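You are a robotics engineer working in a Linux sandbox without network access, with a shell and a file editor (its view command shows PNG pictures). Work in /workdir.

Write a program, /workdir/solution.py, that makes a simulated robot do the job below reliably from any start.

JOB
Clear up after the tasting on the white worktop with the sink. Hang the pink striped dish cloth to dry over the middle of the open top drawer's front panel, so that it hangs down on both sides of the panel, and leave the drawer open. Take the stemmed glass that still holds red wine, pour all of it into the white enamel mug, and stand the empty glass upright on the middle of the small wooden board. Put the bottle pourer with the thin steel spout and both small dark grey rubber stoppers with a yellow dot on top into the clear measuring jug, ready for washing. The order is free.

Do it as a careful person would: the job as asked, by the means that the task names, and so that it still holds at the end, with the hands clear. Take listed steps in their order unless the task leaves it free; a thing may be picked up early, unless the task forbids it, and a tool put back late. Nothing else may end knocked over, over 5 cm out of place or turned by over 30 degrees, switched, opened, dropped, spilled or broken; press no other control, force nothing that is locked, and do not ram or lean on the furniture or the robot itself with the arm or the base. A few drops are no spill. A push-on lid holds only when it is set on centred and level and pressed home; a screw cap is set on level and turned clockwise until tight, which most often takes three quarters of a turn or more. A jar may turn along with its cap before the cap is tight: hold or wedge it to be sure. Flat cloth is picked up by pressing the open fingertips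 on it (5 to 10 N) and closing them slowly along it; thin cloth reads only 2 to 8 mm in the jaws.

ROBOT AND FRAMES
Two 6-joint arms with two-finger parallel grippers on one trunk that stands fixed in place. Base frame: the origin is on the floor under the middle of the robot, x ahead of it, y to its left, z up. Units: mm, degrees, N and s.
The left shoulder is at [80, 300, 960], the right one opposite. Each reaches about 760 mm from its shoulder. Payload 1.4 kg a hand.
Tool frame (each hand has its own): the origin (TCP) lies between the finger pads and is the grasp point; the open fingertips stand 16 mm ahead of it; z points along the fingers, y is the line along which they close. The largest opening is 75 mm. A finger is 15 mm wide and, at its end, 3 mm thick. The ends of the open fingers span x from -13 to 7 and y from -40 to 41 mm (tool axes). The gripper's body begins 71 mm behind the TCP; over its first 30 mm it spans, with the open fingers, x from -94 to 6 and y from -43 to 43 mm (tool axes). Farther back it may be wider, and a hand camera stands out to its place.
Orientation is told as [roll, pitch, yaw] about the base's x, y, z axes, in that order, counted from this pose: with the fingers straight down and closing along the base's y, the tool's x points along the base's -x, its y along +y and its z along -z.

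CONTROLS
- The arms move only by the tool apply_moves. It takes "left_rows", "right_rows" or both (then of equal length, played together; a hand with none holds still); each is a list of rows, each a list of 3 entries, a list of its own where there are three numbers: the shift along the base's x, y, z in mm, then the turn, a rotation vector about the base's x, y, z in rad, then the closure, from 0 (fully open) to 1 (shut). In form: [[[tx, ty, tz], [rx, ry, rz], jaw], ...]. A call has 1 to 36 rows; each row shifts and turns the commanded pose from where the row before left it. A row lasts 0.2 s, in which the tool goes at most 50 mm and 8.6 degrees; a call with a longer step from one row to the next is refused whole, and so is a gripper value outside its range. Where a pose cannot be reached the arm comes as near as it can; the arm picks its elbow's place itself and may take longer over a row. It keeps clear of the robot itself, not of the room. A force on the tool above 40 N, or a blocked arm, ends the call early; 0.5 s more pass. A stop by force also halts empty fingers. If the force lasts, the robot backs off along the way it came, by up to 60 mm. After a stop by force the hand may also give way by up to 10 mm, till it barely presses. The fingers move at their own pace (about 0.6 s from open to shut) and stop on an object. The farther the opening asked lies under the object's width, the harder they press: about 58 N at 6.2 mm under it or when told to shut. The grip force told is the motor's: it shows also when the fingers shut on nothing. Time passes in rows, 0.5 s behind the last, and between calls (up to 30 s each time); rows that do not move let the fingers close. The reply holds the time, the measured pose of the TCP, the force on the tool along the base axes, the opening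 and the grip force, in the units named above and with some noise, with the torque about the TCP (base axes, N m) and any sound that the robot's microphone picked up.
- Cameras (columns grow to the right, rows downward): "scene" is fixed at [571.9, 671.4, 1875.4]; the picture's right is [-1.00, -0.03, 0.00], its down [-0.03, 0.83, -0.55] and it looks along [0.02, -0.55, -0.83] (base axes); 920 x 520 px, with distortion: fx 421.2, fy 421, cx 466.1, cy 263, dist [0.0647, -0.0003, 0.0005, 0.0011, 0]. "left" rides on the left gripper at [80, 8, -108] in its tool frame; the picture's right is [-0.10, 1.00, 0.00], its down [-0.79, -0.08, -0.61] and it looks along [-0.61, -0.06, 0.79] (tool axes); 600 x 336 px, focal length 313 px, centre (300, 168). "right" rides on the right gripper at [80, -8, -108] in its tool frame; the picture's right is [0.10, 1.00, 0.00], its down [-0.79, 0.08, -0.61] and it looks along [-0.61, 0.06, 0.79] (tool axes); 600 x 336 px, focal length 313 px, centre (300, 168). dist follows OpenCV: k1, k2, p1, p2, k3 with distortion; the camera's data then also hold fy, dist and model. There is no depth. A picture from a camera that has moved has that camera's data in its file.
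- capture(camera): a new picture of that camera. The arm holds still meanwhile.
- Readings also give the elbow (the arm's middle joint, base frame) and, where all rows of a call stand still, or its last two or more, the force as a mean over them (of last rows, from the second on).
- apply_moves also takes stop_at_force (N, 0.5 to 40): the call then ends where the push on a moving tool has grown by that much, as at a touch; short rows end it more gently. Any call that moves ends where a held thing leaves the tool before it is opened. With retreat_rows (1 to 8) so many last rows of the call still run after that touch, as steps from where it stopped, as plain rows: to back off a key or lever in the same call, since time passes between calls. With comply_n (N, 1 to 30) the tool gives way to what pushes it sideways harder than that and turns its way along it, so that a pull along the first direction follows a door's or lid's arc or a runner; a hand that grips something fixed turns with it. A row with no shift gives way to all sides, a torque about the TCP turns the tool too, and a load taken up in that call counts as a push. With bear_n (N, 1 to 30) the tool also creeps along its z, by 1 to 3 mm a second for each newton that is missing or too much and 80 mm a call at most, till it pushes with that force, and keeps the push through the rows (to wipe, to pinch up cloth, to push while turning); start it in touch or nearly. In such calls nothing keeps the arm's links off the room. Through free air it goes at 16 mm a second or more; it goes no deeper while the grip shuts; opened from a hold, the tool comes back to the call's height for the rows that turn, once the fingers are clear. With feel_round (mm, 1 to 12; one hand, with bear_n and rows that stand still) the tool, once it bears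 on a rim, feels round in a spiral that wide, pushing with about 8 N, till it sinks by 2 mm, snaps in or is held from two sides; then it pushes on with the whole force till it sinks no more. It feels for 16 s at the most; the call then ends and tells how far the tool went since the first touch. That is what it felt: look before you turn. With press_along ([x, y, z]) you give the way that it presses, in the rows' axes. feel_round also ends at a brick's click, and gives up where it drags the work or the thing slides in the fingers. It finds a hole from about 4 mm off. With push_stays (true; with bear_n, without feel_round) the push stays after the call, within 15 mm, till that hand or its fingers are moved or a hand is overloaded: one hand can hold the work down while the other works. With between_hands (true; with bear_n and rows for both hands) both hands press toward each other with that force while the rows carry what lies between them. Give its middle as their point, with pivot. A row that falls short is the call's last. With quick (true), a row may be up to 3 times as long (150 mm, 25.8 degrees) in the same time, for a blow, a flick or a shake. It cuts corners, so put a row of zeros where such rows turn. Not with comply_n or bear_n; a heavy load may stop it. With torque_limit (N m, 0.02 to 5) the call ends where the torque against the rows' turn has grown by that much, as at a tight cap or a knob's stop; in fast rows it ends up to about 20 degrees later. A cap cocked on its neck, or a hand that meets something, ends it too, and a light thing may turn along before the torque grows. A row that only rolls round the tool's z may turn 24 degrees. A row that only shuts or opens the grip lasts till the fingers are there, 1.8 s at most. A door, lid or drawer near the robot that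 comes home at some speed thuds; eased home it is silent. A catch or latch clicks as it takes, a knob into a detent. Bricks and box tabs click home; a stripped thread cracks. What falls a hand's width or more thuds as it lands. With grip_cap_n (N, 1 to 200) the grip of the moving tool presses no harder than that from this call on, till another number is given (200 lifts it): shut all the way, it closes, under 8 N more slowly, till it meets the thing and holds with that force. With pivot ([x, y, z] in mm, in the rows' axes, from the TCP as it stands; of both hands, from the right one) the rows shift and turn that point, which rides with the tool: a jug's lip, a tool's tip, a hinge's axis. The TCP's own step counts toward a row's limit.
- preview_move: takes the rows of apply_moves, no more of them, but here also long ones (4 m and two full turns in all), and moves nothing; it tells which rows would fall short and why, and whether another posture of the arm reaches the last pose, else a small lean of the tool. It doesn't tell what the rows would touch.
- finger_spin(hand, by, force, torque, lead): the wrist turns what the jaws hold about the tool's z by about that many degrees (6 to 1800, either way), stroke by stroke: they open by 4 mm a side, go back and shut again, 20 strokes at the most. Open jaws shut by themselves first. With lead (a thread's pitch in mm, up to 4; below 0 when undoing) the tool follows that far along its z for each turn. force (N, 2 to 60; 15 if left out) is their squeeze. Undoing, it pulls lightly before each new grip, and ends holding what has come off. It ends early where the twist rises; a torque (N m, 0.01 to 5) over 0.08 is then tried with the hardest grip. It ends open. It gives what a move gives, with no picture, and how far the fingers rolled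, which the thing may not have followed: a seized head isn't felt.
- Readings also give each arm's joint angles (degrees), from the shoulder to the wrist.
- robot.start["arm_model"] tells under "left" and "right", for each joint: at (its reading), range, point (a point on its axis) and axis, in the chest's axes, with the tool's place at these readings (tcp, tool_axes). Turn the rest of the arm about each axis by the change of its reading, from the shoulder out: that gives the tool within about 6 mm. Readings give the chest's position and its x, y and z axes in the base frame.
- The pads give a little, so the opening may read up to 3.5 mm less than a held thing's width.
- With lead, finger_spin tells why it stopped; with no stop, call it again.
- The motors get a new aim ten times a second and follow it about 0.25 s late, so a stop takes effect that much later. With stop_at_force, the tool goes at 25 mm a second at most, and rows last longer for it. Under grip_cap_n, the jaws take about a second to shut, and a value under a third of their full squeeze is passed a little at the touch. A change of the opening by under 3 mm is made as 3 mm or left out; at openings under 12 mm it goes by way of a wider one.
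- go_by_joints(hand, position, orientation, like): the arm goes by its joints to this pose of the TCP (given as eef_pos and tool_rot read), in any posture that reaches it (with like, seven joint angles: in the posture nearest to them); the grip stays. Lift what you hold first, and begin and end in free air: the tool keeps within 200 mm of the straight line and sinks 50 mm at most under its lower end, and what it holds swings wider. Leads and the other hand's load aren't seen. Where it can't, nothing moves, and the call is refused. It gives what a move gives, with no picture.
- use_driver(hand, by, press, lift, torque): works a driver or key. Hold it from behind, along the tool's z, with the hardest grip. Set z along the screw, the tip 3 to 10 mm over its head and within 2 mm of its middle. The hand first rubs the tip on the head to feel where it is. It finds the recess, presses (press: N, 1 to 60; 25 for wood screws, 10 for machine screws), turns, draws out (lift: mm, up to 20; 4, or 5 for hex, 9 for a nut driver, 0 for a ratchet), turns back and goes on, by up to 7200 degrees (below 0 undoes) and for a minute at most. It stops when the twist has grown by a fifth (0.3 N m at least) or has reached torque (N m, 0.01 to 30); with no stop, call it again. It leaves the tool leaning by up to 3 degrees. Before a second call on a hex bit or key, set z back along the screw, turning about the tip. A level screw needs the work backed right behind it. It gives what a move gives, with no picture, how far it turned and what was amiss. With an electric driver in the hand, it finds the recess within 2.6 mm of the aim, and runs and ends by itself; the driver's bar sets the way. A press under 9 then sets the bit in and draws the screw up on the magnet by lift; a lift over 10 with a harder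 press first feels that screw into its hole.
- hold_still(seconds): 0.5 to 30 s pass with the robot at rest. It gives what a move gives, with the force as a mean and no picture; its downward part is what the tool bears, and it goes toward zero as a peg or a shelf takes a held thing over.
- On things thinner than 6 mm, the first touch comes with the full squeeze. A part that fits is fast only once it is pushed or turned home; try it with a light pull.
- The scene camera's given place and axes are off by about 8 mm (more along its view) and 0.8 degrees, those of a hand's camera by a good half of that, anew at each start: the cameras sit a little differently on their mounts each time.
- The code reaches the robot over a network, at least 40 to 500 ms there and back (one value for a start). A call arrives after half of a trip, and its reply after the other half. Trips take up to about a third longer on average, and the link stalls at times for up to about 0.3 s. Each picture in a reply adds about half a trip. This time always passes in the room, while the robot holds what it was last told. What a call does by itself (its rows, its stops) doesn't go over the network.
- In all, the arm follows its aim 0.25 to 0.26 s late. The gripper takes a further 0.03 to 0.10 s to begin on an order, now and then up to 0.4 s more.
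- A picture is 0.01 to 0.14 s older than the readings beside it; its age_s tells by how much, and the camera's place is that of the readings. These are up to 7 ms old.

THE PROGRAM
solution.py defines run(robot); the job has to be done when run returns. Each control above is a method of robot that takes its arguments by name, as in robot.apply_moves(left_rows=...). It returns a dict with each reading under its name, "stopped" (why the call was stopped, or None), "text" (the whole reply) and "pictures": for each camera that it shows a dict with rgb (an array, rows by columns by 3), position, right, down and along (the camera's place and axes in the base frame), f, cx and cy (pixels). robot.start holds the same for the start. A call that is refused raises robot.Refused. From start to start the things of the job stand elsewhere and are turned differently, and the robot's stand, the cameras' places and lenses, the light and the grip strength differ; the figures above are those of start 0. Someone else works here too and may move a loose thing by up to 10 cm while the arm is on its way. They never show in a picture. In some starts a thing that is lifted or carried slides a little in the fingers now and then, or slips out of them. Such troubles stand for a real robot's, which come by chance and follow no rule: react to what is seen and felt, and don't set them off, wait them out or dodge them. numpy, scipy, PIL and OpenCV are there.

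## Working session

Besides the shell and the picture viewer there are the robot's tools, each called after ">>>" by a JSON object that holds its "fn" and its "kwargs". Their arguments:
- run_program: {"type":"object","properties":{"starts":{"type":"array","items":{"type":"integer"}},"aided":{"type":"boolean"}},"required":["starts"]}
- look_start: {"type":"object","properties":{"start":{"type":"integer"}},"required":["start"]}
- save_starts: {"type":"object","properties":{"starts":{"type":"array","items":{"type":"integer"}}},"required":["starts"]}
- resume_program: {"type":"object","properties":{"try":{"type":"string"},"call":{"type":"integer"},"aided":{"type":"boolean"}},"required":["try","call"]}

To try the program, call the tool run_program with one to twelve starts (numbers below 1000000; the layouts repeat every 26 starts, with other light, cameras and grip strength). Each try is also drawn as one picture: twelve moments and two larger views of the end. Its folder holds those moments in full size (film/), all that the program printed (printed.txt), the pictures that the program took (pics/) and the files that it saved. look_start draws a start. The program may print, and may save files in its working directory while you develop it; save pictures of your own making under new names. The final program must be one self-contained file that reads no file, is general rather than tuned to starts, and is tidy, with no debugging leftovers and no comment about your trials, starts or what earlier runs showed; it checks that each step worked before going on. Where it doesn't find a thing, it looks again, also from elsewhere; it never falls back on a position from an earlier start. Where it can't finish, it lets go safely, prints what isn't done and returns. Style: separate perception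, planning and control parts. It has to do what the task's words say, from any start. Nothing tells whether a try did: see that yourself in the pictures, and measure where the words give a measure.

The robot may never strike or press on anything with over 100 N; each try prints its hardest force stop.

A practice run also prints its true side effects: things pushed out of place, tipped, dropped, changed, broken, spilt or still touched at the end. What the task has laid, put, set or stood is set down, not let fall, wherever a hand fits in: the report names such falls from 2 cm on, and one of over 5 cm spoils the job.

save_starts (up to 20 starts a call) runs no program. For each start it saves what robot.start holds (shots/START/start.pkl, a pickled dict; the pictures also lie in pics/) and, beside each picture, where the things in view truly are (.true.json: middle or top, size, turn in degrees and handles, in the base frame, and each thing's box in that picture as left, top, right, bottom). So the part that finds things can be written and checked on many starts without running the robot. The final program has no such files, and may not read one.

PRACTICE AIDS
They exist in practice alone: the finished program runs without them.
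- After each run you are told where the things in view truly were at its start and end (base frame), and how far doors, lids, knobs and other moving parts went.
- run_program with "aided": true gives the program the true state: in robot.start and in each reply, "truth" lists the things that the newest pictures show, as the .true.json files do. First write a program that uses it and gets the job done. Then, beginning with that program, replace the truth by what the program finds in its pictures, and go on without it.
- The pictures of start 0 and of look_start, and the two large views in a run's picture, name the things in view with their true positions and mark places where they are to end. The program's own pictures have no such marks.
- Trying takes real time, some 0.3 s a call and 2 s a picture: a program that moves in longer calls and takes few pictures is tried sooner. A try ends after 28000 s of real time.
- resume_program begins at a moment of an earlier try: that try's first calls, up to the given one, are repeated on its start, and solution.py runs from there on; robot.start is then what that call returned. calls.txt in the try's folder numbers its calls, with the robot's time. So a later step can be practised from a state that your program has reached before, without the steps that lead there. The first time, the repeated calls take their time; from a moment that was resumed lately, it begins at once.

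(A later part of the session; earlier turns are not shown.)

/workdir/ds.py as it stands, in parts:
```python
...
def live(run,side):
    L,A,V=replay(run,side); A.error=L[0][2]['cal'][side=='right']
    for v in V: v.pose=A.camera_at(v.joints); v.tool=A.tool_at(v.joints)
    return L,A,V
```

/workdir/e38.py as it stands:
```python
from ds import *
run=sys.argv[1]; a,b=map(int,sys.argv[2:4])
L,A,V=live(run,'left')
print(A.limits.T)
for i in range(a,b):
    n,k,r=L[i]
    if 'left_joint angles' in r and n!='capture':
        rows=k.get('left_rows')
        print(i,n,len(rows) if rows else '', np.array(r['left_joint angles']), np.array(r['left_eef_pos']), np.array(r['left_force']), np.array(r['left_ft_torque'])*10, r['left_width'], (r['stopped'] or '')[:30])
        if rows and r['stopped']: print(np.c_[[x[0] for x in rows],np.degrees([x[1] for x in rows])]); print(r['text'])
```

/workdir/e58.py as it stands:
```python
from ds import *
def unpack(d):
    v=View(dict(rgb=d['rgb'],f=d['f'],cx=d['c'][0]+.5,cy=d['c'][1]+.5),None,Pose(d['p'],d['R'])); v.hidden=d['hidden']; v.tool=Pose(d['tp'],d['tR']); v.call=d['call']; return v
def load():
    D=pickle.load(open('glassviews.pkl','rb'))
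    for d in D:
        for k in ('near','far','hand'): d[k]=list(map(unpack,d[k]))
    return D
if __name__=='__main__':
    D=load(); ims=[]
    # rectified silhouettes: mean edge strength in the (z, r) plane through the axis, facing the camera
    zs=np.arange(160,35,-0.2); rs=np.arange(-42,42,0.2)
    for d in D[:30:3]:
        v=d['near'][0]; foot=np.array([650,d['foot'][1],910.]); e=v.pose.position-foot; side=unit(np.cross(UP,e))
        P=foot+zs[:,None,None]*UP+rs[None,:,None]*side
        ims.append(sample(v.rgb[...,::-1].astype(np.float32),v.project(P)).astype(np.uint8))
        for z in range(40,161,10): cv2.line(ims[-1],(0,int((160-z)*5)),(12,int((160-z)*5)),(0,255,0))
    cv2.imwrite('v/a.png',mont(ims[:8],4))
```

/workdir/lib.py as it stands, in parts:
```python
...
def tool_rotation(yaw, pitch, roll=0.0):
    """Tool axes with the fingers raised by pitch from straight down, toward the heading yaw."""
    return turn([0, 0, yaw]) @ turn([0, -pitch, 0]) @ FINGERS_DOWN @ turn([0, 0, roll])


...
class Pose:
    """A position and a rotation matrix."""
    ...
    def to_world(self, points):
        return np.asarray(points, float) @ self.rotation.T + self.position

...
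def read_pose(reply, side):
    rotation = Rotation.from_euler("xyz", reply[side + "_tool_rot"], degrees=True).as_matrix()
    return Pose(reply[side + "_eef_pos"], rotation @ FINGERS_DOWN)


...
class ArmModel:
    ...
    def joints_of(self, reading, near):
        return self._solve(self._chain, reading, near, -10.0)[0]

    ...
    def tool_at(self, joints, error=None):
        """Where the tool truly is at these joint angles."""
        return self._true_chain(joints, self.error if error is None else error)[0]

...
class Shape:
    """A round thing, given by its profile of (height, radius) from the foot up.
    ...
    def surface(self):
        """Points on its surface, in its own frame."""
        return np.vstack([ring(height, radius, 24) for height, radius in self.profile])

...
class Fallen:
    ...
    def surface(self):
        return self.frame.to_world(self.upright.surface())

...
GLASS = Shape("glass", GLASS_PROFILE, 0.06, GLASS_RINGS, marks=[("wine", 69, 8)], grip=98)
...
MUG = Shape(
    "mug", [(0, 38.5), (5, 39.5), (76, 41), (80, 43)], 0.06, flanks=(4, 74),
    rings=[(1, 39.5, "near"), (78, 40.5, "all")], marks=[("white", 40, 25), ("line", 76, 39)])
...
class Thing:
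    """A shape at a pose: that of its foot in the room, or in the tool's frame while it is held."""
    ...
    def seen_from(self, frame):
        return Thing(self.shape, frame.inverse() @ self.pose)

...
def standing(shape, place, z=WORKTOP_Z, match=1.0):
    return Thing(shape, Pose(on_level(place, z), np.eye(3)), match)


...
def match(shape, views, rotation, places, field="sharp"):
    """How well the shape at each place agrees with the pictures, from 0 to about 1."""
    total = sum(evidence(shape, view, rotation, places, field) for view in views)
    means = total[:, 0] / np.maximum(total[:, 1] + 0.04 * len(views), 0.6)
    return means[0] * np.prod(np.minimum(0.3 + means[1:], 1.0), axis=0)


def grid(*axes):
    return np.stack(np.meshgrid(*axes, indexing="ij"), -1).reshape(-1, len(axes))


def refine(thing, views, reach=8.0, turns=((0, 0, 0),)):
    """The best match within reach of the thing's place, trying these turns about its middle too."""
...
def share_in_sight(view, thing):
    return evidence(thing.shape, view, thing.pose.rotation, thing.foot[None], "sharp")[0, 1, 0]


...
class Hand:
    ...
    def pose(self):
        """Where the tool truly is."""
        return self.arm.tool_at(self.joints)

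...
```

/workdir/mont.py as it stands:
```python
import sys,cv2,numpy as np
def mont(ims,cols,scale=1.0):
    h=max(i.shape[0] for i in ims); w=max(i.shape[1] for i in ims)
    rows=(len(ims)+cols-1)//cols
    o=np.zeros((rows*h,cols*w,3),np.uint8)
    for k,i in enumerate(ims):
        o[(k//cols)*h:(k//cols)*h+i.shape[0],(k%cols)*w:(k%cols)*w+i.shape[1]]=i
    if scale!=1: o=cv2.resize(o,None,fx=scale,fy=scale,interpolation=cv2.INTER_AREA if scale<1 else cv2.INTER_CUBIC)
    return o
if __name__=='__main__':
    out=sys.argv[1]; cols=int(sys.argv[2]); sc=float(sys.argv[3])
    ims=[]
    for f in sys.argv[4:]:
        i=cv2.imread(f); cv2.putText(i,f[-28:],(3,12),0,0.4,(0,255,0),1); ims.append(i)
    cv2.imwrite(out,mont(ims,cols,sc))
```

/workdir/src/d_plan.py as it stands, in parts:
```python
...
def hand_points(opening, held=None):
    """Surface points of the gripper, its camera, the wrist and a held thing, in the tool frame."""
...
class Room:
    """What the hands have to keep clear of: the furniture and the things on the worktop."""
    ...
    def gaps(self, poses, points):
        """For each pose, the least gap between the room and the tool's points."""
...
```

View /workdir/v/a.png

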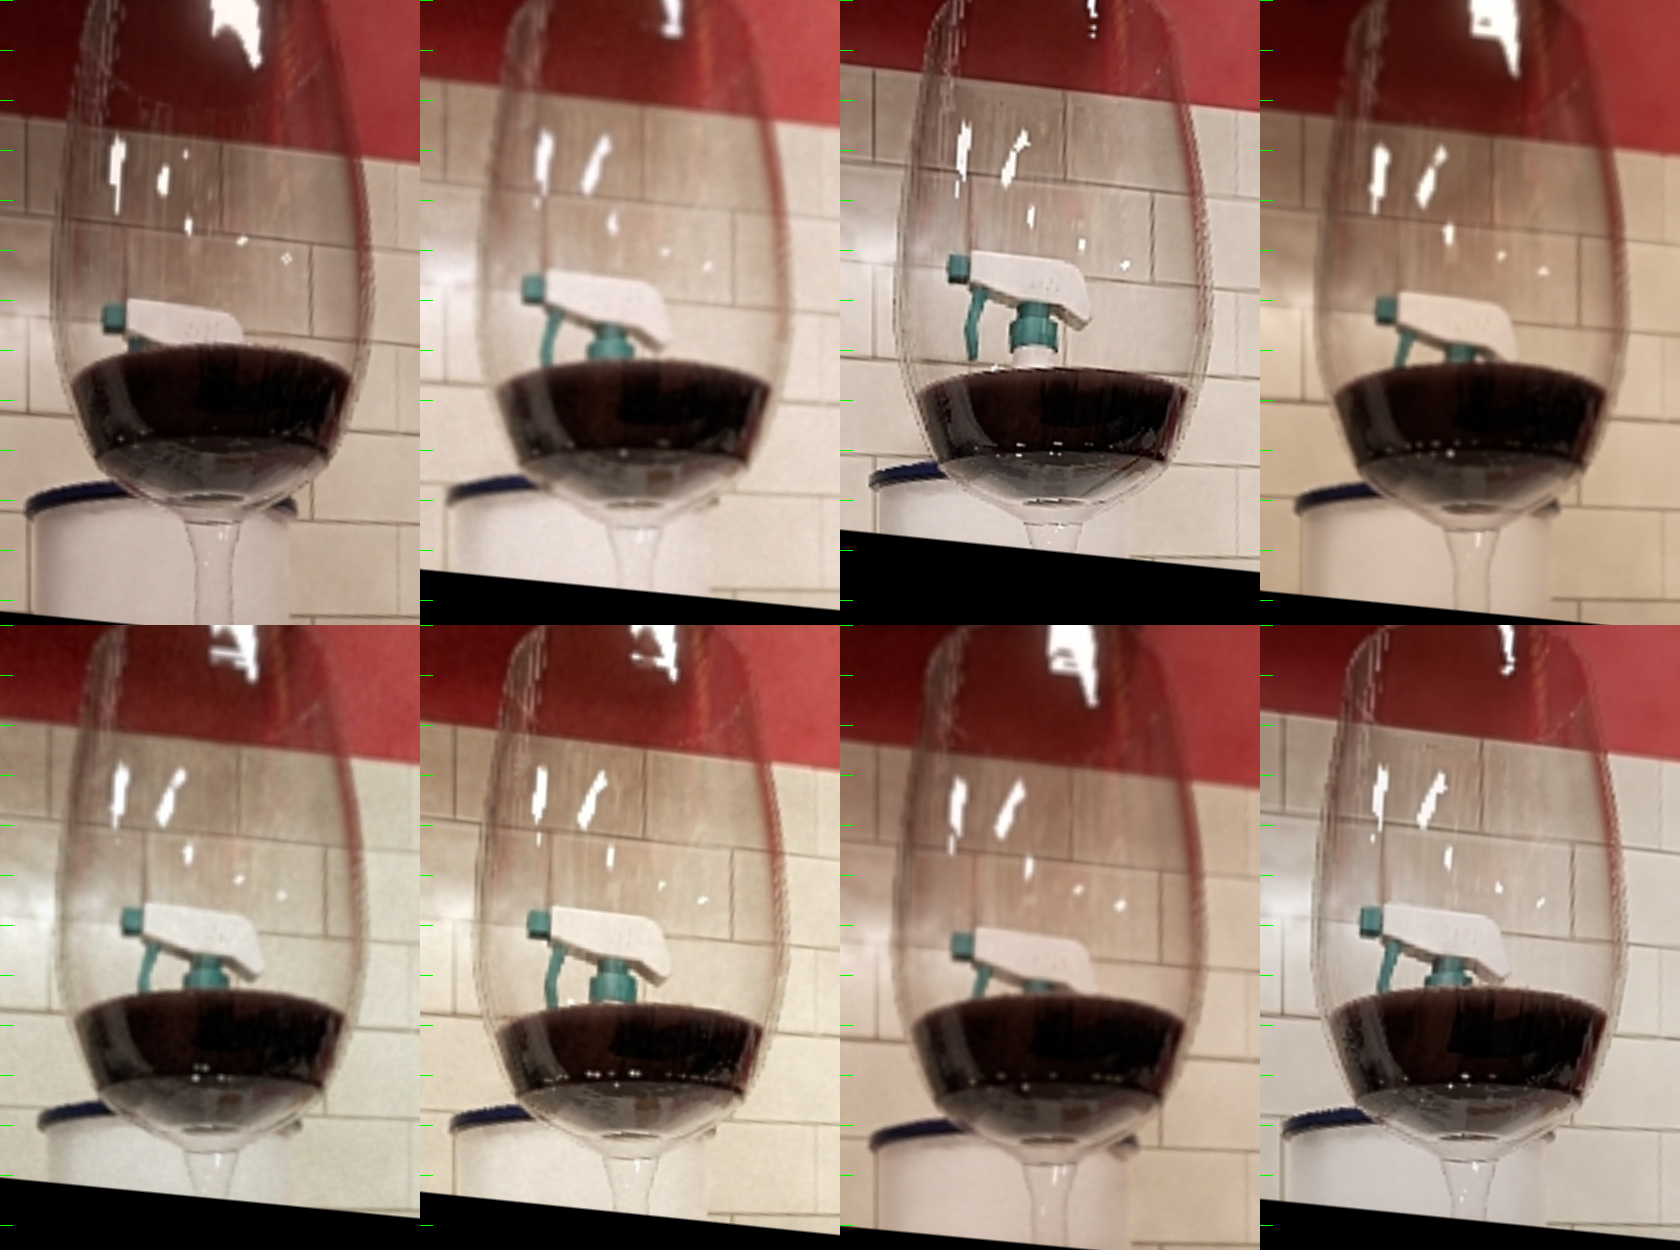

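```bash
cd /workdir; cat > e59.py <<'E'
from e58 import *
D=load()
def shape(p,full=True):
    prof=[(0,33.5),(2,33.5),(8,4.5),(p[0],p[8]),(p[1],p[2]),(83,p[3]),(100,p[4]),(125,p[5]),(152,p[6])]
    rings=[(1,33.5,'all'),(152,p[6],'all')]
    return Shape('glass',prof,0.06,rings,marks=[('wine',69,8)] if full else ())
p=np.array([55,67,22.5,27.5,31,29,23,0,4.5])
def fit(S,vs,foot,start=None):
    best=np.zeros(3) if start is None else start
    for r in ((np.arange(-10,11,2.),np.arange(-7,7.1,1),np.arange(-8,8.1,2)),)*(start is None)+((np.arange(-2,2.1,1),np.arange(-1,1.1,.5),np.arange(-2,2.1,1)),):
        sh=best+grid(*r); sc=match(S,vs,np.eye(3),foot+sh); best=sh[sc.argmax()]
    return best,sc.max()
for d in D: d['t']=np.array([650,d['foot'][1],910.]); d['s']=[None,None]
for it in range(4):
    S=shape(p); sc=[]
    for d in D:
        for i in (0,1):
            d['s'][i],s=fit(S,[d['near'][i]],d['t'],None); sc.append(s)
    a=np.array([d['s'] for d in D]); mean=np.median(a.reshape(-1,3),axis=0)*[1,0,1]
    print(p,np.mean(sc).round(3),np.min(sc).round(3),'mean',a.mean(0),'sd',a.std(0),flush=True)
    def total(p):
        S=shape(p); return np.mean([match(S,[d['near'][i]],np.eye(3),(d['t']+d['s'][i]-mean)[None])[0] for d in D for i in (0,1)])
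    b=total(p)
    for step in (1,.5,.5):
        for k in (0,1,2,3,4,5,6,8):
            for sg in (-1,1):
                q=p.copy(); q[k]+=sg*step; t=total(q)
                if t>b: p,b=q,t
print(p,b)
E
time python3 e59.py
```

```text
[55.  67.  22.5 27.5 31.  29.  23.   0.   4.5] 0.203 0.156 mean [[ 5.9 -1.3  3.1]
 [ 5.5 -0.6  3.8]] sd [[2.7 1.  1.8]
 [2.3 1.7 1.9]]
[53.5 67.  23.5 28.5 30.  27.  21.   0.   4.5] 0.208 0.164 mean [[-2.   0.3  1.6]
 [-1.   0.5  2.3]] sd [[5.1 1.3 1.7]
 [4.7 2.2 1.8]]
[54.  67.5 23.  29.  29.  28.  23.   0.   4.5] 0.198 0.162 mean [[ 3.6 -0.2  2.7]
 [ 3.8  0.2  3. ]] sd [[3.8 1.2 1.7]
 [3.4 1.9 2. ]]
[53.  67.5 23.  29.5 30.5 28.  21.5  0.   4.5] 0.221 0.168 mean [[ 1.  -0.4  2.1]
 [ 2.1  0.3  2.4]] sd [[4.2 1.3 1.4]
 [3.7 1.5 1.8]]
[52.5 67.  22.  29.5 30.5 27.5 21.5  0.   3.5] 0.1414240897862531
real	0m35.303s
user	0m32.623s
sys	0m3.836s
```

```bash
cd /workdir; cat > e60.py <<'E'
from e58 import *
D=load()
def shape(p,full=True,extra=()):
    prof=[(0,33.5),(2,33.5),(8,4.5),(p[0],4.5),(p[1],p[2]),(83,p[3]),(100,p[4]),(125,p[5]),(152,p[6])]
    rings=[(1,33.5,'all'),(152,p[6],'all')]+list(extra)
    return Shape('glass',prof,0.06,rings,marks=[('wine',69,8)] if full else ())
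def fit(S,vs,foot,field):
    best=np.zeros(3)
    for r in ((np.arange(-14,15,2.),np.arange(-7,7.1,1),np.arange(-10,10.1,2)),(np.arange(-2,2.1,1),np.arange(-1,1.1,.5),np.arange(-2,2.1,1))):
        sh=best+grid(*r); sc=match(S,vs,np.eye(3),foot+sh,field); best=sh[sc.argmax()]
    return best,sc.max()
for p,extra in (([57,68,22,28.5,32,30,23.5],()),([54,66,22,27.5,30.5,28.5,22.5],()),([54,66,22,27,30,28,22.5],()),([54,66,22,27,30,28,22.5],[(67,22,'near')]),([54,66,22,27,30,28,22.5],[(55,5,'near')])):
  for field in ('sharp','broad'):
    S=shape(p,extra=extra); a=[];sc=[]
    for d in D:
        t=np.array([650,d['foot'][1],910.]); r=[fit(S,[v],t,field) for v in d['near']]; a.append([x[0] for x in r]); sc.append([x[1] for x in r])
    a=np.array(a); sc=np.array(sc)
    far=[refine(standing(S,d['foot']),d['far']) for d in D]
    print(p,extra,field,'score %.2f min %.2f'%(sc.mean(),sc.min()),'mean',a.mean(0).ravel(),'sd',a.std(0).ravel(),'diff sd',(a[:,0]-a[:,1]).std(0),'far %.3f'%np.mean([t.match for t in far]),np.mean([t.foot-d['foot'] for t,d in zip(far,D)],0),flush=True)
E
time python3 e60.py
```

```text
[57, 68, 22, 28.5, 32, 30, 23.5] () sharp score 0.22 min 0.15 mean [ 8.  -2.3  3.4  7.2 -0.9  4.1] sd [1.7 0.9 1.5 2.2 1.5 2.3] diff sd [2.2 1.4 1.7] far 0.149 [ 0.2 -0.1  0. ]
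[57, 68, 22, 28.5, 32, 30, 23.5] () broad score 0.24 min 0.18 mean [ 8.2 -2.   3.4  7.9 -1.   3.6] sd [2.  0.8 1.6 1.6 1.2 1.8] diff sd [1.3 1.  1.1] far 0.149 [ 0.2 -0.1  0. ]
[54, 66, 22, 27.5, 30.5, 28.5, 22.5] () sharp score 0.20 min 0.15 mean [ 5.5 -0.8  3.   4.6 -0.2  3.7] sd [3.  1.2 1.9 3.1 1.9 2.3] diff sd [2.9 1.9 1.9] far 0.149 [0.  0.1 0. ]
[54, 66, 22, 27.5, 30.5, 28.5, 22.5] () broad score 0.23 min 0.18 mean [ 4.5 -1.2  2.6  4.9 -0.3  3. ] sd [2.1 0.9 1.6 2.  1.5 1.8] diff sd [2.  1.5 1.1] far 0.149 [0.  0.1 0. ]
[54, 66, 22, 27, 30, 28, 22.5] () sharp score 0.19 min 0.15 mean [ 5.  -0.4  3.1  4.1 -0.1  3.5] sd [3.2 1.2 1.9 3.7 2.1 2.6] diff sd [4.1 2.3 1.7] far 0.145 [0.2 0.1 0. ]
[54, 66, 22, 27, 30, 28, 22.5] () broad score 0.22 min 0.17 mean [ 4.3 -1.1  2.5  4.4 -0.2  2.8] sd [2.1 0.9 1.6 2.1 1.4 1.8] diff sd [2.  1.5 1.1] far 0.145 [0.2 0.1 0. ]
[54, 66, 22, 27, 30, 28, 22.5] [(67, 22, 'near')] sharp score 0.17 min 0.13 mean [ 5.  -0.3  3.   4.3 -0.4  3.7] sd [3.7 1.  1.9 3.9 2.3 2.9] diff sd [5.3 2.1 2.8] far 0.169 [-0.1  0.2  0. ]
[54, 66, 22, 27, 30, 28, 22.5] [(67, 22, 'near')] broad score 0.19 min 0.14 mean [ 4.1 -1.1  2.3  4.3 -0.3  2.8] sd [2.4 0.9 1.6 2.1 1.5 1.8] diff sd [2.2 1.5 1.3] far 0.169 [-0.1  0.2  0. ]
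[54, 66, 22, 27, 30, 28, 22.5] [(55, 5, 'near')] sharp score 0.20 min 0.16 mean [ 5.2 -0.7  3.4  4.1 -0.3  3.7] sd [3.2 1.2 2.2 3.2 2.1 1.9] diff sd [3.8 2.1 1.5] far 0.134 [1.4 0.1 0. ]
[54, 66, 22, 27, 30, 28, 22.5] [(55, 5, 'near')] broad score 0.23 min 0.18 mean [ 4.6 -1.1  2.8  4.8 -0.4  3.4] sd [2.1 0.9 1.6 1.7 1.4 1.7] diff sd [2.2 1.5 1. ] far 0.134 [1.4 0.1 0. ]
real	1m48.729s
user	1m29.831s
sys	0m21.872s
```

```bash
cd /workdir; python3 e38.py runs/026_start321 57 98 | cut -c1-200; python3 - <<'E'
from ds import *
for run in sorted(glob.glob('runs/026*')):
    L=pickle.load(open(run+'/log.pkl','rb')); print(run,L[0][2]['cal'][0], L[0][2]['chest position'])
E
```

```text
[[-148.  -88.    2.  -88.    2. -118.]
 [ 173.  118.  175.   88.  178.  118.]]
57 apply_moves 9 [  9.6  29.9   0.   90.  -16.9  90.1  -1.2] [ 669.5  198.2 1021.3] [-0.8  0.  -3.7] [-0.3 -0.9  0. ] 61.6 
59 apply_moves 23 [10.5 71.7  0.  20.4  4.9 88.  28.9] [ 793.   135.8 1027. ] [ 8.9 -1.3 -1.7] [ 1.2  1.4 -0.2] 61.6 
60 apply_moves 5 [10.5 73.1  0.  19.5  8.7 87.9 28.6] [ 789.7  137.1 1001. ] [ 4.5 -1.8 -0.1] [0.5 1.5 0.1] 61.6 stopped in row 5 (left hand): 
[[0. 0. 0. 0. 0. 0.]
 [0. 0. 0. 0. 0. 0.]
 [0. 0. 0. 0. 0. 0.]
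 [0. 0. 0. 0. 0. 0.]
 [0. 0. 0. 0. 0. 0.]]
time: 136.0
left_eef_pos: [789.7, 137.1, 1001.0]
left_tool_rot: [-67.7, -59.1, 58.0]
left_force: [4.5, -1.8, -0.1]
left_mean force: [10.29, -1.86, -3.34]
left_ft_torque: [0.05, 0.15, 0.01]
left_width: 61.6
left_finger_force: 28.9
left_joint angles: [10.5, 73.1, 0.0, 19.5, 8.7, 87.9, 28.6]
left_elbow: [328.0, 250.1, 1037.1]
right_eef_pos: [493.3, -151.9, 1070.1]
right_tool_rot: [-5.7, -45.0, 47.0]
right_force: [0.3, -0.8, -0.2]
right_mean force: [-2.96, -0.65, -1.67]
right_ft_torque: [-0.01, 0.02, 0.0]
right_width: 74.9
right_finger_force: 0.1
right_joint angles: [14.9, 12.9, 0.0, 78.3, 46.1, 73.1, -23.1]
right_elbow: [136.0, -279.9, 1217.0]
left joints allow a turn about the tool's z of: [140.0, -80.0]
chest position: [0.1, 0.1, 959.7]
chest axes: [[1.0, 0.0, -0.0001], [0.0, 1.0, 0.0], [0.0001, 0.0, 1.0]]
stops so far: 1
stopped in row 5 (left hand): the arm was blocked; the commanded pose is now the measured one
61 apply_moves  [10.5 73.1  0.  19.9  8.6 87.9 28.6] [789.6 137.2 997.5] [ 3.9 -1.4 -0.3] [0.4 1.1 0.1] 61.6 
62 go_by_joints  [10.5 72.2  0.  21.2  6.3 87.8 28.6] [ 791.6  136.9 1007.4] [ 7.  -1.5 -0.4] [-0.2  1.9 -0.3] 61.6 
63 apply_moves 8 [10.6 69.   0.  22.9  2.6 88.3 29. ] [ 791.4  135.9 1049.3] [ 8.4 -0.5 -0.7] [ 0.8  1.2 -0.4] 61.6 
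66 apply_moves 9 [ 10.3  62.8   0.   40.2 -18.   87.7  44. ] [ 789.2  129.1 1073.2] [-17.6   3.1  -2.8] [ 0.7 -1.4  0.7] 61.6 
67 apply_moves 5 [ 10.3  66.1   0.   39.4 -13.4  87.8  44.2] [ 792.5  129.4 1019.1] [-12.3   1.8  -3. ] [0.7 0.1 0. ] 61.6 
68 apply_moves 5 [ 10.3  66.9   0.   36.7 -12.8  87.9  44.2] [ 794.9  129.2 1029.5] [-0.1  0.8 -1.1] [0.6 0.3 0.4] 61.6 
69 apply_moves 9 [  9.9  65.4   0.   40.4 -17.3  87.3  59.1] [ 791.8  125.9 1045.4] [-1.1 -0.9 -1.6] [0.8 0.7 0.5] 61.6 
70 apply_moves 5 [  9.8  66.    0.   40.5 -18.1  87.3  59.4] [ 793.1  127.4 1040.4] [-1.4  0.3  0. ] [0.8 1.2 0.3] 61.6 
71 apply_moves 9 [  9.6  64.9   0.   43.5 -20.5  87.2  69.2] [ 790.3  127.1 1044.3] [ 0.7 -0.3  0.3] [0.8 0.2 0.2] 61.6 
72 hold_still  [  9.6  64.9   0.   43.6 -20.5  87.2  69.2] [ 790.4  127.2 1044.1] [ 0.2 -1.2 -0.3] [1.1 0.6 0.1] 61.6 
73 apply_moves 9 [  9.2  64.8   0.   44.9 -21.7  86.7  79.2] [ 789.3  127.6 1046.9] [-0.7 -0.3  0.1] [0.9 0.4 0.9] 61.6 
74 apply_moves 5 [  9.1  65.8   0.   45.1 -21.9  86.7  79.3] [ 790.9  129.8 1032.9] [-1.9 -0.5 -0.4] [ 1.   0.3 -0.2] 61.6 
75 hold_still  [  9.1  65.8   0.   45.2 -21.9  86.7  79.3] [ 790.9  129.8 1032.7] [-3.6 -0.2  0. ] [ 0.6  0.2 -0.4] 61.6 
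76 apply_moves 9 [  8.8  65.6   0.   45.9 -22.8  86.5  89.4] [ 790.5  132.8 1040.3] [ 0.  -0.9 -0.7] [ 1.1 -0.2  0.6] 61.6 
77 hold_still  [  8.7  65.6   0.   45.9 -22.8  86.5  89.4] [ 790.5  132.9 1040.2] [ 1.3 -0.9 -1. ] [1.  0.2 0.4] 61.6 
78 apply_moves 9 [  8.2  66.    0.   45.1 -22.   85.8  99.7] [ 792.4  138.1 1046.8] [-1.4 -0.4 -2.4] [ 0.8 -0.6  0. ] 61.6 
79 apply_moves 5 [  8.2  65.5   0.   45.7 -22.3  85.8  99.6] [ 791.3  138.  1048.8] [ 3.7 -0.6 -3.4] [ 0.  -0.4  0.1] 61.6 
80 apply_moves 5 [  8.2  65.2   0.   45.7 -22.   85.8  99.6] [ 790.6  138.2 1051.2] [ 3.3 -0.1 -2.4] [ 0.1 -0.7  0.4] 61.6 
81 hold_still  [  8.2  65.2   0.   45.7 -22.   85.8  99.6] [ 790.5  138.2 1051.4] [ 3.4 -0.8 -3.9] [ 0.  -1.1  0.2] 61.6 
82 apply_moves 7 [  8.   64.9   0.   44.8 -20.9  85.7 105.4] [ 791.5  142.3 1063.4] [ 1.5 -0.7 -3.9] [ 0.6 -0.9  0.3] 61.6 
83 hold_still  [  8.   64.9   0.   44.7 -20.9  85.7 105.4] [ 791.5  142.3 1063.6] [ 1.6 -0.8 -3.2] [ 0.7 -0.6  0.4] 61.6 
84 apply_moves 6 [  7.8  64.8   0.   44.2 -20.1  85.3 110.5] [ 791.8  145.  1069.7] [ 9.2 -1.2 -3.4] [ 0.7 -0.1 -0.2] 61.6 
85 hold_still  [  7.7  64.8   0.   44.2 -20.1  85.3 110.5] [ 791.9  145.1 1069.6] [ 3.2  0.1 -3.5] [ 0.9 -0.3 -0.1] 61.6 
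86 apply_moves 6 [  7.7  64.7   0.   43.8 -19.6  85.2 114.6] [ 792.   147.3 1074.2] [ 0.2 -1.2 -3. ] [ 0.9 -0.6  0.5] 61.6 
87 apply_moves 5 [  7.7  64.7   0.   43.8 -19.6  85.2 114.6] [ 792.   147.5 1074.5] [ 0.4 -1.2 -2.7] [ 0.6 -0.5  0.4] 61.6 
88 hold_still  [  7.7  64.7   0.   43.8 -19.6  85.2 114.6] [ 792.2  147.5 1074.8] [ 0.8 -1.2 -4.3] [ 1.  -0.8  0.2] 61.6 
89 hold_still  [  7.6  64.7   0.   43.8 -19.6  85.2 114.6] [ 792.2  147.8 1075.6] [ 0.8 -0.7 -2.9] [ 0.6 -0.4 -0.1] 61.6 
90 apply_moves 25 [10.7 72.3  0.  19.8  4.8 88.4 29.2] [ 793.8  134.9 1024.9] [ 7.9 -1.5 -2.1] [ 0.2  1.8 -0.4] 61.6 
91 apply_moves 14 [ 23.2  33.8   0.   78.5 -17.4  91.2  -1.2] [ 661.2   47.6 1077.5] [-10.1   5.5  -1. ] [-0.8 -0.8 -0.1] 61.6 
92 apply_moves 5 [ 23.3  35.4   0.   79.7 -13.3  91.2  -1.2] [ 655.4   48.2 1033.8] [-10.6   5.7  -2.6] [-0.6 -1.1  0.4] 61.6 
93 apply_moves 5 [ 23.5  38.3   0.   77.1 -11.9  90.4  -1.2] [ 660.4   41.1 1017.8] [-5.5  2.7 -2.7] [ 0.1 -0.4  0.3] 61.6 
94 apply_moves 5 [ 23.5  38.1   0.   77.6 -13.2  90.5  -1.2] [ 661.2   40.9 1020.8] [ 2.6 -1.3 -2.7] [-0.1 -0.3  0. ] 61.6 
95 apply_moves 5 [ 23.3  37.7   0.   77.7 -13.1  90.5  -1.2] [ 661.4   43.4 1023.5] [ 2.8  0.5 -3.1] [-0.4 -1.   0.1] 61.6 
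96 apply_moves 5 [ 23.5  37.3   0.   77.9 -13.1  90.5  -1.2] [ 659.7   41.5 1027.4] [ 5.9 -2.3 -1.6] [-0.6 -0.5 -0.2] 61.6 
runs/026_start318 [-0.2 -0.9 -0.3  3.3  0.4  2.   0.5  0.3  0.8 12.7 -0.2 -2.2 -5.4  0.3 -2.1 -0.1 -0.1  0.2] [-0.0, 0.0, 959.9]
runs/026_start320 [-0.9 -0.9 -0.4  3.9 -1.7 -1.3  0.5  0.2  0.6 14.2 -0.6 -2.8  0.7  1.9 -5.8 -0.8  0.2  0. ] [0.0, 0.1, 959.9]
runs/026_start321 [ -0.5  -0.9  -0.3  -6.1  -0.4   1.    0.6   0.3   0.7 -25.5  -1.    3.3  -1.4  -0.   -1.7  -0.3   0.2   0. ] [0.0, 0.1, 959.7]
runs/026_start322 [-0.4 -0.8 -0.1  0.2  0.4  1.8  0.6  0.3  0.6 -0.2 -2.4  3.4  1.8 -0.7  2.4 -0.5  0.1  0.2] [-0.1, 0.2, 960.0]
runs/026_start323 [ 0.5 -1.  -0.1  4.   2.2  0.6  0.5  0.2  0.5 16.1 -3.3 -3.3 -1.8 -3.2 -0.  -0.4 -0.2 -0.1] [0.1, 0.1, 959.9]
runs/026_start336 [-0.8 -0.7 -0.1  0.4 -2.5  0.6  0.5  0.3  0.9  0.3  2.7  2.5  0.2 -2.5  2.9 -0.5  0.2  0.3] [0.1, 0.1, 960.1]
runs/026_start341 [ 0.6 -1.  -0.2  5.9  1.3 -2.3  0.5  0.3  0.9 26.4 -2.4 -5.7  1.8 -2.  -3.1 -0.2  0.5  0.4] [-0.1, 0.3, 959.9]
runs/026_start367 [ 0.5 -1.  -0.3  5.8  1.3 -2.5  0.5  0.3  0.9 26.  -2.6 -6.1 -1.8 -5.1 -2.1 -0.5  0.3  0.3] [0.0, -0.1, 960.0]
```

View /workdir/runs/026_start321/film.png

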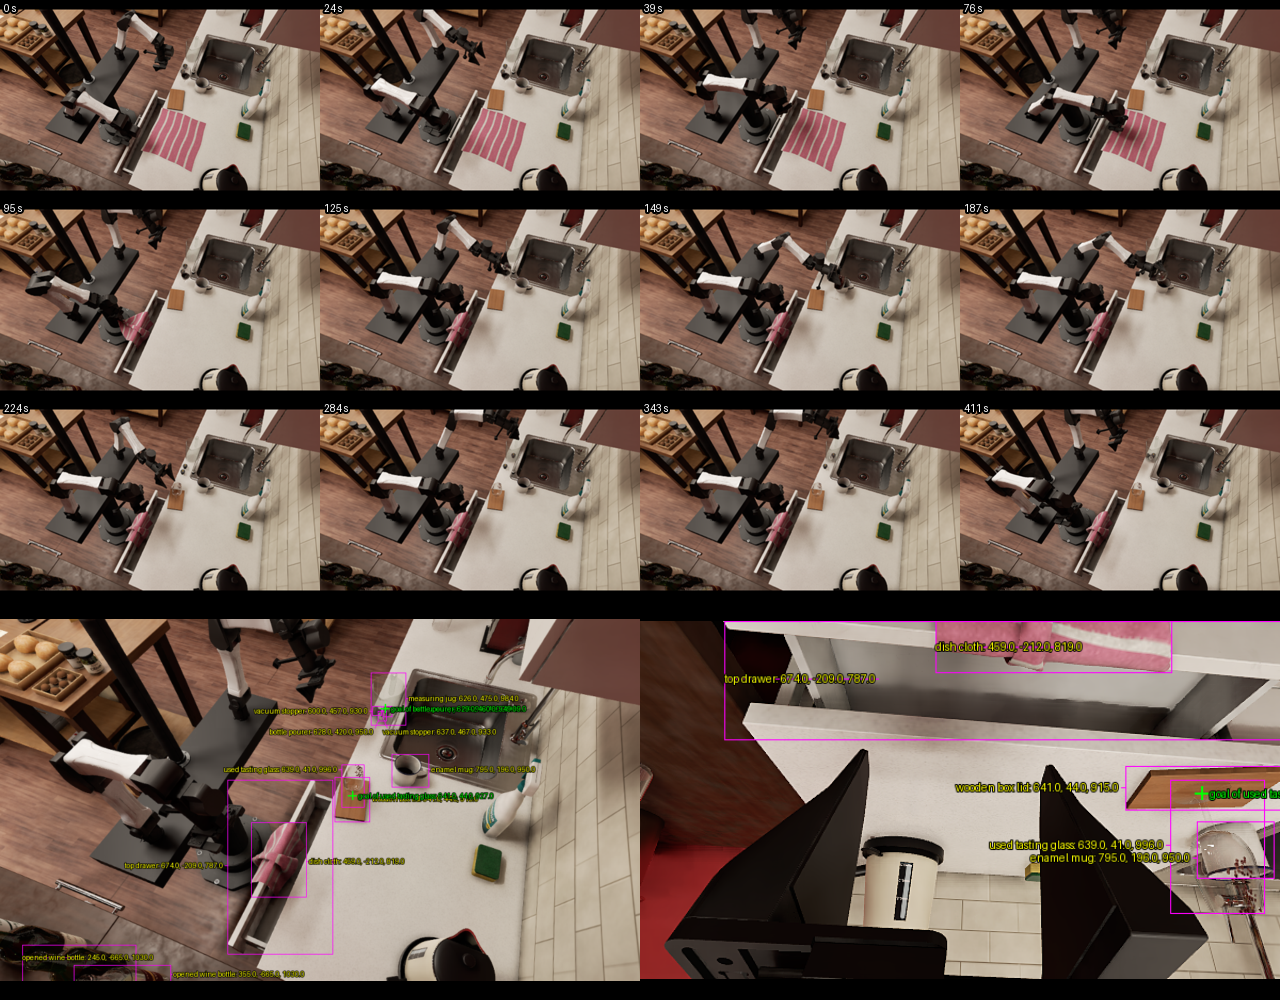

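```bash
cd /workdir; cat > e61.py <<'E'
from ds import *
run='runs/026_start321'
L,A,V=live(run,'right'); m=standing(MUG,np.array([772.,191]))
for v in V:
    if share_in_sight(v,m)>0.6:
        r=refine(m,[v],16); print(v.call,r.foot,round(r.match,2))
L,A,V=live(run,'left')
for i in range(56,97):
    n,k,r=L[i]
    if n!='capture':
        q=A.joints_of(read_pose(r,'left'),np.array(r['left_joint angles'])[A.JOINTS]); T=A.tool_at(q)
        held=Thing(GLASS,Pose([-4,0,-98.],np.eye(3))).seen_from(Pose(np.zeros(3),tool_rotation(0,83)))
        room=Room(577,None,[m]); print(i,n,T.position,'gap hand %.1f glass %.1f'%(room.gaps([T],hand_points(62))[0],room.gaps([T],held.pose.to_world(held.shape.surface()))[0]))
E
python3 e61.py; python3 e39.py runs/026_start321 56 97
```

```text
25 [768.  184.3 910. ] 0.18
27 [774.7 195.  910. ] 0.22
29 [770.7 188.3 910. ] 0.17
31 [776.  192.3 910. ] 0.23
33 [766.7 181.7 910. ] 0.18
65 [772. 191. 910.] 0.15
98 [776. 187. 910.] 0.11
104 [781.3 196.3 910. ] 0.14
56 apply_moves [ 655.   200.1 1010.3] gap hand 30.0 glass 9.1
57 apply_moves [ 653.2  199.7 1045.7] gap hand 30.0 glass 30.0
59 apply_moves [ 774.7  138.9 1048.7] gap hand 27.0 glass 21.6
60 apply_moves [ 772.9  139.9 1022.2] gap hand 6.0 glass 5.0
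61 apply_moves [ 772.9  140.  1018.7] gap hand 3.0 glass 2.0
62 go_by_joints [ 774.2  139.8 1028.8] gap hand 10.2 glass 4.5
63 apply_moves [ 772.2  139.1 1071.3] gap hand 30.0 glass 30.0
66 apply_moves [ 765.4  133.3 1095.7] gap hand 30.0 glass 30.0
67 apply_moves [ 771.3  133.2 1041.3] gap hand 5.7 glass 20.9
68 apply_moves [ 773.3  133.1 1051.7] gap hand 13.3 glass 30.0
69 apply_moves [ 768.4  130.2 1067.8] gap hand 23.3 glass 30.0
70 apply_moves [ 769.5  131.8 1062.7] gap hand 18.0 glass 30.0
71 apply_moves [ 765.9  131.7 1066.7] gap hand 22.8 glass 30.0
72 hold_still [ 766.   131.8 1066.5] gap hand 22.8 glass 30.0
73 apply_moves [ 764.2  132.4 1069.2] gap hand 23.3 glass 30.0
74 apply_moves [ 766.1  134.6 1055.2] gap hand 10.8 glass 30.0
75 hold_still [ 766.1  134.6 1055. ] gap hand 10.8 glass 30.0
76 apply_moves [ 764.8  137.8 1062.6] gap hand 12.2 glass 30.0
77 hold_still [ 764.8  137.9 1062.5] gap hand 12.0 glass 30.0
78 apply_moves [ 766.2  143.4 1068.9] gap hand 7.1 glass 30.0
79 apply_moves [ 765.   143.3 1071. ] gap hand 8.9 glass 30.0
80 apply_moves [ 764.3  143.4 1073.4] gap hand 11.7 glass 30.0
81 hold_still [ 764.2  143.4 1073.6] gap hand 11.7 glass 30.0
82 apply_moves [ 764.8  147.7 1085.5] gap hand 14.8 glass 30.0
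83 hold_still [ 764.7  147.7 1085.7] gap hand 14.8 glass 30.0
84 apply_moves [ 764.8  150.5 1091.8] gap hand 13.5 glass 30.0
85 hold_still [ 764.9  150.6 1091.7] gap hand 13.5 glass 30.0
86 apply_moves [ 764.8  152.8 1096.2] gap hand 12.2 glass 30.0
87 apply_moves [ 764.8  153.  1096.5] gap hand 12.2 glass 30.0
88 hold_still [ 765.   153.  1096.8] gap hand 13.0 glass 30.0
89 hold_still [ 764.9  153.3 1097.6] gap hand 13.0 glass 30.0
90 apply_moves [ 775.4  138.  1046.6] gap hand 25.0 glass 19.9
91 apply_moves [ 642.6   48.4 1102.1] gap hand 30.0 glass 30.0
92 apply_moves [ 639.2   47.9 1057.6] gap hand 30.0 glass 30.0
93 apply_moves [ 644.9   40.5 1041.1] gap hand 30.0 glass 30.0
94 apply_moves [ 645.3   40.5 1044.3] gap hand 30.0 glass 30.0
95 apply_moves [ 645.4   43.  1047. ] gap hand 30.0 glass 30.0
96 apply_moves [ 643.6   41.1 1051. ] gap hand 30.0 glass 30.0
56 apply 3 lead 4.1 0.6 | from prev reading 4.0 0.8 [ 0.7 -1.2 -3.9] [ 0.   0.5 -0.3  0.3 -0.3 -0.1] 
57 apply 9 lead 37.1 4.9 | from prev reading 72.5 4.2 [ 4.2 -1.1 36.9] [ 0.1 -1.7 -1.5 -1.8  0.1 -0.1] 
59 apply 23 lead 47.6 6.6 | from prev reading 148.7 33.1 [-1.2 -3.5 47.4] [ 0.3 -4.1  3.7 -6.1  0.3  0.7] 
60 apply 5 lead 73.6 10.9 | from prev reading 47.6 6.6 [ 2.1 -4.8 73.4] [ 0.3 -5.   3.4 -9.3  0.3  1. ] STOP
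62 go_by 0 lead 9.5 1.0 | from prev reading 19.5 3.0 [ 0.2 -0.2  9.5] [ 0.   0.  -1.4  0.3  0.1 -0. ] 
63 apply 8 lead 46.0 6.2 | from prev reading 87.9 11.4 [-1.8 -1.7 45.9] [ 0.2 -2.1 -0.5 -3.6  0.2  0.5] 
66 apply 9 lead 5.0 0.9 | from prev reading 21.5 18.1 [ 3.4  1.9 -3. ] [-0.2  1.5 -2.2  0.8  0.1  0.8] 
67 apply 5 lead 32.0 4.8 | from prev reading 23.2 2.5 [ 3.   1.8 31.8] [-0.2 -0.1 -2.5 -2.3  0.1  0.8] 
68 apply 5 lead 28.9 4.8 | from prev reading 39.4 6.0 [ 0.9  1.7 28.9] [-0.1 -0.9 -0.3 -3.6  0.1  0.8] 
69 apply 9 lead 24.0 4.2 | from prev reading 40.0 17.0 [-0.2  2.5 23.9] [-0.3 -0.7 -0.1 -3.4 -0.2  1. ] 
70 apply 5 lead 19.4 3.9 | from prev reading 14.7 4.0 [-0.5  1.6 19.4] [-0.1 -0.7  0.7 -3.8  0.   0.9] 
71 apply 9 lead 20.2 3.8 | from prev reading 24.2 11.4 [-0.4  2.4 20. ] [-0.3 -0.4 -0.1 -3.2 -0.3  1.2] 
73 apply 9 lead 18.3 3.6 | from prev reading 21.1 11.5 [-0.4  4.1 17.8] [-0.4 -0.4  0.2 -3.3 -0.2  1.2] 
74 apply 5 lead 18.8 3.8 | from prev reading 7.2 2.9 [-0.1  3.1 18.6] [-0.3 -0.3  0.1 -3.4 -0.1  1.4] 
76 apply 9 lead 22.2 3.7 | from prev reading 30.3 11.8 [-1.1  3.6 21.9] [-0.4 -0.6 -0.2 -2.8 -0.5  1.3] 
78 apply 9 lead 34.2 4.2 | from prev reading 41.4 11.6 [-3.7  3.5 33.8] [-0.2 -1.9  0.1 -2.3 -0.1  0.9] 
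79 apply 5 lead 38.1 4.4 | from prev reading 40.2 4.6 [-4.8  2.2 37.8] [-0.1 -2.3  0.2 -2.2  0.1  0.6] 
80 apply 5 lead 37.7 4.5 | from prev reading 40.2 4.5 [-4.4  1.7 37.4] [-0.  -2.  -0.2 -2.3  0.1  0.6] 
82 apply 7 lead 39.7 4.7 | from prev reading 51.9 8.2 [-5.1  3.2 39.3] [-0.2 -2.  -0.4 -2.2 -0.3  1.2] 
84 apply 6 lead 39.3 4.6 | from prev reading 45.6 7.3 [-5.2  3.9 38.7] [-0.2 -2.  -0.4 -2.2 -0.1  1.1] 
86 apply 6 lead 41.1 4.7 | from prev reading 45.9 6.6 [-5.3  4.4 40.5] [-0.3 -2.  -0.8 -1.9 -0.2  1. ] 
87 apply 5 lead 40.8 4.7 | from prev reading 41.1 4.7 [-5.3  4.2 40.2] [-0.3 -2.  -0.9 -1.8 -0.2  1. ] 
90 apply 25 lead 40.7 5.5 | from prev reading 17.0 85.3 [-1.  -0.8 40.7] [ 0.1 -3.9  3.7 -5.3 -0.1 -0. ] 
91 apply 14 lead 31.1 4.7 | from prev reading 165.1 34.1 [ -2.2  -5.5 -30.5] [ 0.4  1.9 -0.3  3.  -0.4 -0.2] 
92 apply 5 lead 15.0 2.3 | from prev reading 31.1 4.7 [ 3.6 -6.1 13.2] [ 0.3  0.4 -1.6 -1.  -0.5 -0.2] 
93 apply 5 lead 18.5 3.3 | from prev reading 14.8 2.2 [ 3.6 -4.8 17.5] [ 0.2 -0.2 -0.7 -2.3 -0.4 -0.1] 
94 apply 5 lead 28.1 4.0 | from prev reading 31.1 5.1 [ 0.9 -0.6 28.1] [-0.  -1.7  0.  -2.2 -0.3 -0.1] 
95 apply 5 lead 28.3 3.7 | from prev reading 31.1 3.8 [-0.6  0.3 28.3] [-0.  -2.1  0.3 -2.  -0.2 -0.1] 
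96 apply 5 lead 26.2 3.5 | from prev reading 30.2 3.8 [-1.1  0.7 26.1] [-0.  -2.1  0.6 -2.  -0.1 -0.2] 
```

```bash
cd /workdir; python3 e39.py runs/026_start341 117 153; python3 e38.py runs/026_start341 117 130 | cut -c1-200 | grep -v '^right\|^chest\|^left_\|^time'; grep -l blocked runs/*/printed.txt | xargs grep -h -c 'stopped\]' | head -0; grep 'stopped\].*blocked' runs/*/printed.txt | cut -c1-90
```

```text
117 apply 3 lead 3.6 0.5 | from prev reading 4.7 0.6 [ 1.4  0.  -3.3] [-0.1  0.5 -0.3  0.2 -0.3 -0.2] 
118 apply 12 lead 28.7 4.4 | from prev reading 63.6 3.7 [ 1.8 -0.5 28.7] [ 0.  -1.  -1.1 -2.4  0.1  0.1] 
120 apply 32 lead 36.9 4.9 | from prev reading 135.7 31.8 [-3.4  0.6 36.7] [-0.  -1.6 -0.9 -2.4 -0.   0.2] 
121 apply 8 lead 53.6 7.9 | from prev reading 37.3 5.0 [-2.4  0.7 53.6] [-0.  -1.8 -1.4 -4.8  0.1  0.4] STOP
123 go_by 0 lead 17.5 2.8 | from prev reading 16.0 2.6 [ 0.5  0.1 17.5] [-0.  -0.4 -0.5 -1.9  0.1  0. ] 
124 apply 8 lead 54.3 8.1 | from prev reading 55.0 8.1 [-1.4  0.4 54.2] [-0.  -1.6 -1.7 -4.8  0.1  0.5] STOP
126 go_by 0 lead 18.2 3.0 | from prev reading 16.0 2.6 [ 0.5 -0.4 18.2] [ 0.  -0.4 -0.6 -2.   0.   0. ] 
127 apply 9 lead 32.9 4.7 | from prev reading 56.6 8.5 [-2.9  1.3 32.7] [-0.1 -1.4 -0.5 -2.7  0.   0.5] 
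130 apply 9 lead 17.3 3.8 | from prev reading 6.9 16.8 [-0.   2.2 17.2] [-0.3 -0.  -0.2 -3.5 -0.3  0.8] 
131 apply 9 lead 19.9 3.9 | from prev reading 13.9 16.1 [-1.2  1.7 19.8] [-0.2 -0.2 -0.4 -3.2 -0.2  1.2] 
132 apply 9 lead 17.2 3.5 | from prev reading 17.5 11.4 [-1.4  2.5 17. ] [-0.3 -0.2 -0.2 -3.1 -0.2  1.1] 
134 apply 9 lead 20.5 3.7 | from prev reading 22.0 11.2 [-1.6  3.5 20.1] [-0.3 -0.3 -0.4 -2.9 -0.2  1.2] 
136 apply 9 lead 19.1 3.5 | from prev reading 26.2 11.3 [-2.7  3.2 18.6] [-0.3 -0.4 -0.1 -2.9 -0.4  1.3] 
138 apply 12 lead 28.8 4.1 | from prev reading 39.5 11.2 [-5.2  1.8 28.2] [-0.1 -1.3 -0.3 -2.5 -0.1  0.9] 
140 apply 10 lead 28.1 3.9 | from prev reading 33.4 7.5 [-5.3  3.  27.5] [-0.2 -1.3 -0.3 -2.3 -0.1  0.8] 
141 apply 8 lead 28.6 3.9 | from prev reading 31.5 4.3 [-5.7  1.9 27.9] [-0.1 -1.4 -0.3 -2.2 -0.   0.8] 
143 apply 9 lead 26.2 3.6 | from prev reading 34.6 6.4 [-4.3  2.9 25.7] [-0.2 -1.  -0.7 -1.8 -0.1  0.7] 
145 apply 9 lead 30.5 4.2 | from prev reading 32.2 5.5 [-5.2  3.1 29.9] [-0.2 -1.2 -0.8 -2.1 -0.   1.1] 
146 apply 8 lead 28.6 4.0 | from prev reading 30.5 4.2 [-4.6  2.9 28.1] [-0.2 -1.  -0.9 -2.  -0.   1.1] 
149 apply 28 lead 29.9 3.8 | from prev reading 18.0 83.9 [-2.8 -0.6 29.7] [ 0.1 -1.3 -0.8 -1.7  0.2  0.3] 
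150 apply 12 lead 30.9 3.7 | from prev reading 113.5 30.9 [-3.6 -0.9 30.6] [ 0.4 -1.9 -0.2 -1.5  0.6 -0.6] 
151 apply 8 lead 25.5 3.7 | from prev reading 31.1 4.1 [-0.3  0.1 25.5] [ 0.  -1.  -0.6 -2.1  0.  -0.2] 
[[-148.  -88.    2.  -88.    2. -118.]
 [ 173.  118.  175.   88.  178.  118.]]
117 apply_moves 3 [  9.1  22.9   0.  108.3 -40.6  88.4   2.2] [ 637.7  201.3 1040.1] [-4.1  0.2 -0.3] [-0.5 -0.3  0.1] 61.7 
118 apply_moves 12 [  9.   19.4   0.  103.8 -31.7  88.4   2.2] [ 636.4  202.2 1075. ] [ 0.9  0.2 -2.7] [0.1 0.4 0.1] 61.7 
120 apply_moves 32 [ 10.3  46.4   0.   62.7 -23.1  86.7  32.3] [ 745.9  141.4 1097.9] [ 3.5 -0.9 -2.2] [ 0.4 -0.1  0.1] 61.7 
121 apply_moves 8 [ 10.3  46.7   0.   63.1 -20.8  86.5  32.1] [ 744.8  141.3 1081.4] [-0.1 -0.5 -2. ] [ 0.  -0.9  0. ] 61.7 stopped in row 8 (left hand): 
[[-0.4 -0.7  0.5 -0.1 -0.1 -0.1]
 [-0.5 -0.9  0.6 -0.1 -0.1 -0.1]
 [-0.4 -0.7  0.5 -0.1 -0.1 -0.1]
 [-0.3 -0.6  0.4 -0.1 -0.1 -0.1]
 [ 0.   0.   0.   0.   0.   0. ]
 [ 1.6  2.8 -1.8  0.3  0.2  0.5]
 [ 0.   0.   0.   0.   0.   0. ]
 [ 0.   0.   0.   0.   0.   0. ]]
left joints allow a turn about the tool's z of: [150.0, -80.0]
stops so far: 1
stopped in row 8 (left hand): the arm was blocked; the commanded pose is now the measured one
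122 apply_moves  [ 10.3  46.7   0.   63.1 -20.8  86.5  32.1] [ 744.8  141.3 1081.2] [-1.8 -0.5 -0.4] [-0.2  0.   0.2] 61.7 
123 go_by_joints  [ 10.3  46.7   0.   63.3 -20.8  86.5  32.1] [ 744.6  141.1 1079.7] [ 1.4 -0.9 -0.4] [-0.3 -0.2 -0.2] 61.7 
124 apply_moves 8 [ 10.3  46.5   0.   63.4 -20.7  86.5  32. ] [ 743.9  141.6 1080.4] [-0.3 -0.9 -0.4] [-0.1 -0.6  0.2] 61.7 stopped in row 8 (left hand): 
[[ -1.1   0.4  14.   -0.4  -1.9   0. ]
 [ -2.8   0.8  21.2  -0.5  -2.4   0.1]
 [ -0.5   0.4  11.4  -0.4  -1.6   0.1]
 [ -0.2   0.2   4.   -0.2  -0.6   0. ]
 [  0.    0.    0.    0.    0.    0. ]
 [  2.   -0.9 -13.2   0.2   1.4  -0.2]
 [  0.    0.    0.    0.    0.    0. ]
 [  0.    0.    0.    0.    0.    0. ]]
left joints allow a turn about the tool's z of: [150.0, -80.0]
stops so far: 2
stopped in row 8 (left hand): the arm was blocked; the commanded pose is now the measured one
125 apply_moves  [ 10.3  46.5   0.   63.4 -20.7  86.5  32. ] [ 743.9  141.6 1080.2] [-0.9  0.5 -1.7] [-0.2 -0.6  0.1] 61.7 
126 go_by_joints  [ 10.3  46.5   0.   63.7 -20.6  86.5  32. ] [ 743.8  141.9 1078. ] [-3.7 -0.2 -0.9] [-0.1 -0.7  0.2] 61.7 
127 apply_moves 9 [ 10.4  46.3   0.   62.1 -22.7  86.6  32. ] [ 745.4  140.7 1101.9] [ 3.4 -0.4 -2.5] [0.1 0.1 0. ] 61.7 
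runs/013_start205/printed.txt:  [stopped] 58 stopped in row 5 (left hand): the arm was blo
runs/024_start315/printed.txt:  [stopped] 71 stopped in row 9 (left hand): the arm was blo
runs/024_start315/printed.txt:  [stopped] 76 stopped in row 5 (left hand): the arm was blo
runs/024_start315/printed.txt:  [stopped] 79 stopped in row 5 (left hand): the arm was blo
runs/024_start315/printed.txt:  [stopped] 94 stopped in row 5 (left hand): the arm was blo
runs/024_start315/printed.txt:  [stopped] 112 stopped in row 9 (left hand): the arm was bl
runs/024_start315/printed.txt:  [stopped] 128 stopped in row 9 (left hand): the arm was bl
runs/025_start315/printed.txt:  [stopped] 70 stopped in row 10 (left hand): the arm was bl
runs/026_start321/printed.txt:  [stopped] 60 stopped in row 5 (left hand): the arm was blo
runs/026_start341/printed.txt:  [stopped] 121 stopped in row 8 (left hand): the arm was bl
runs/026_start341/printed.txt:  [stopped] 124 stopped in row 8 (left hand): the arm was blxargs: grep: terminated by signal 13
```

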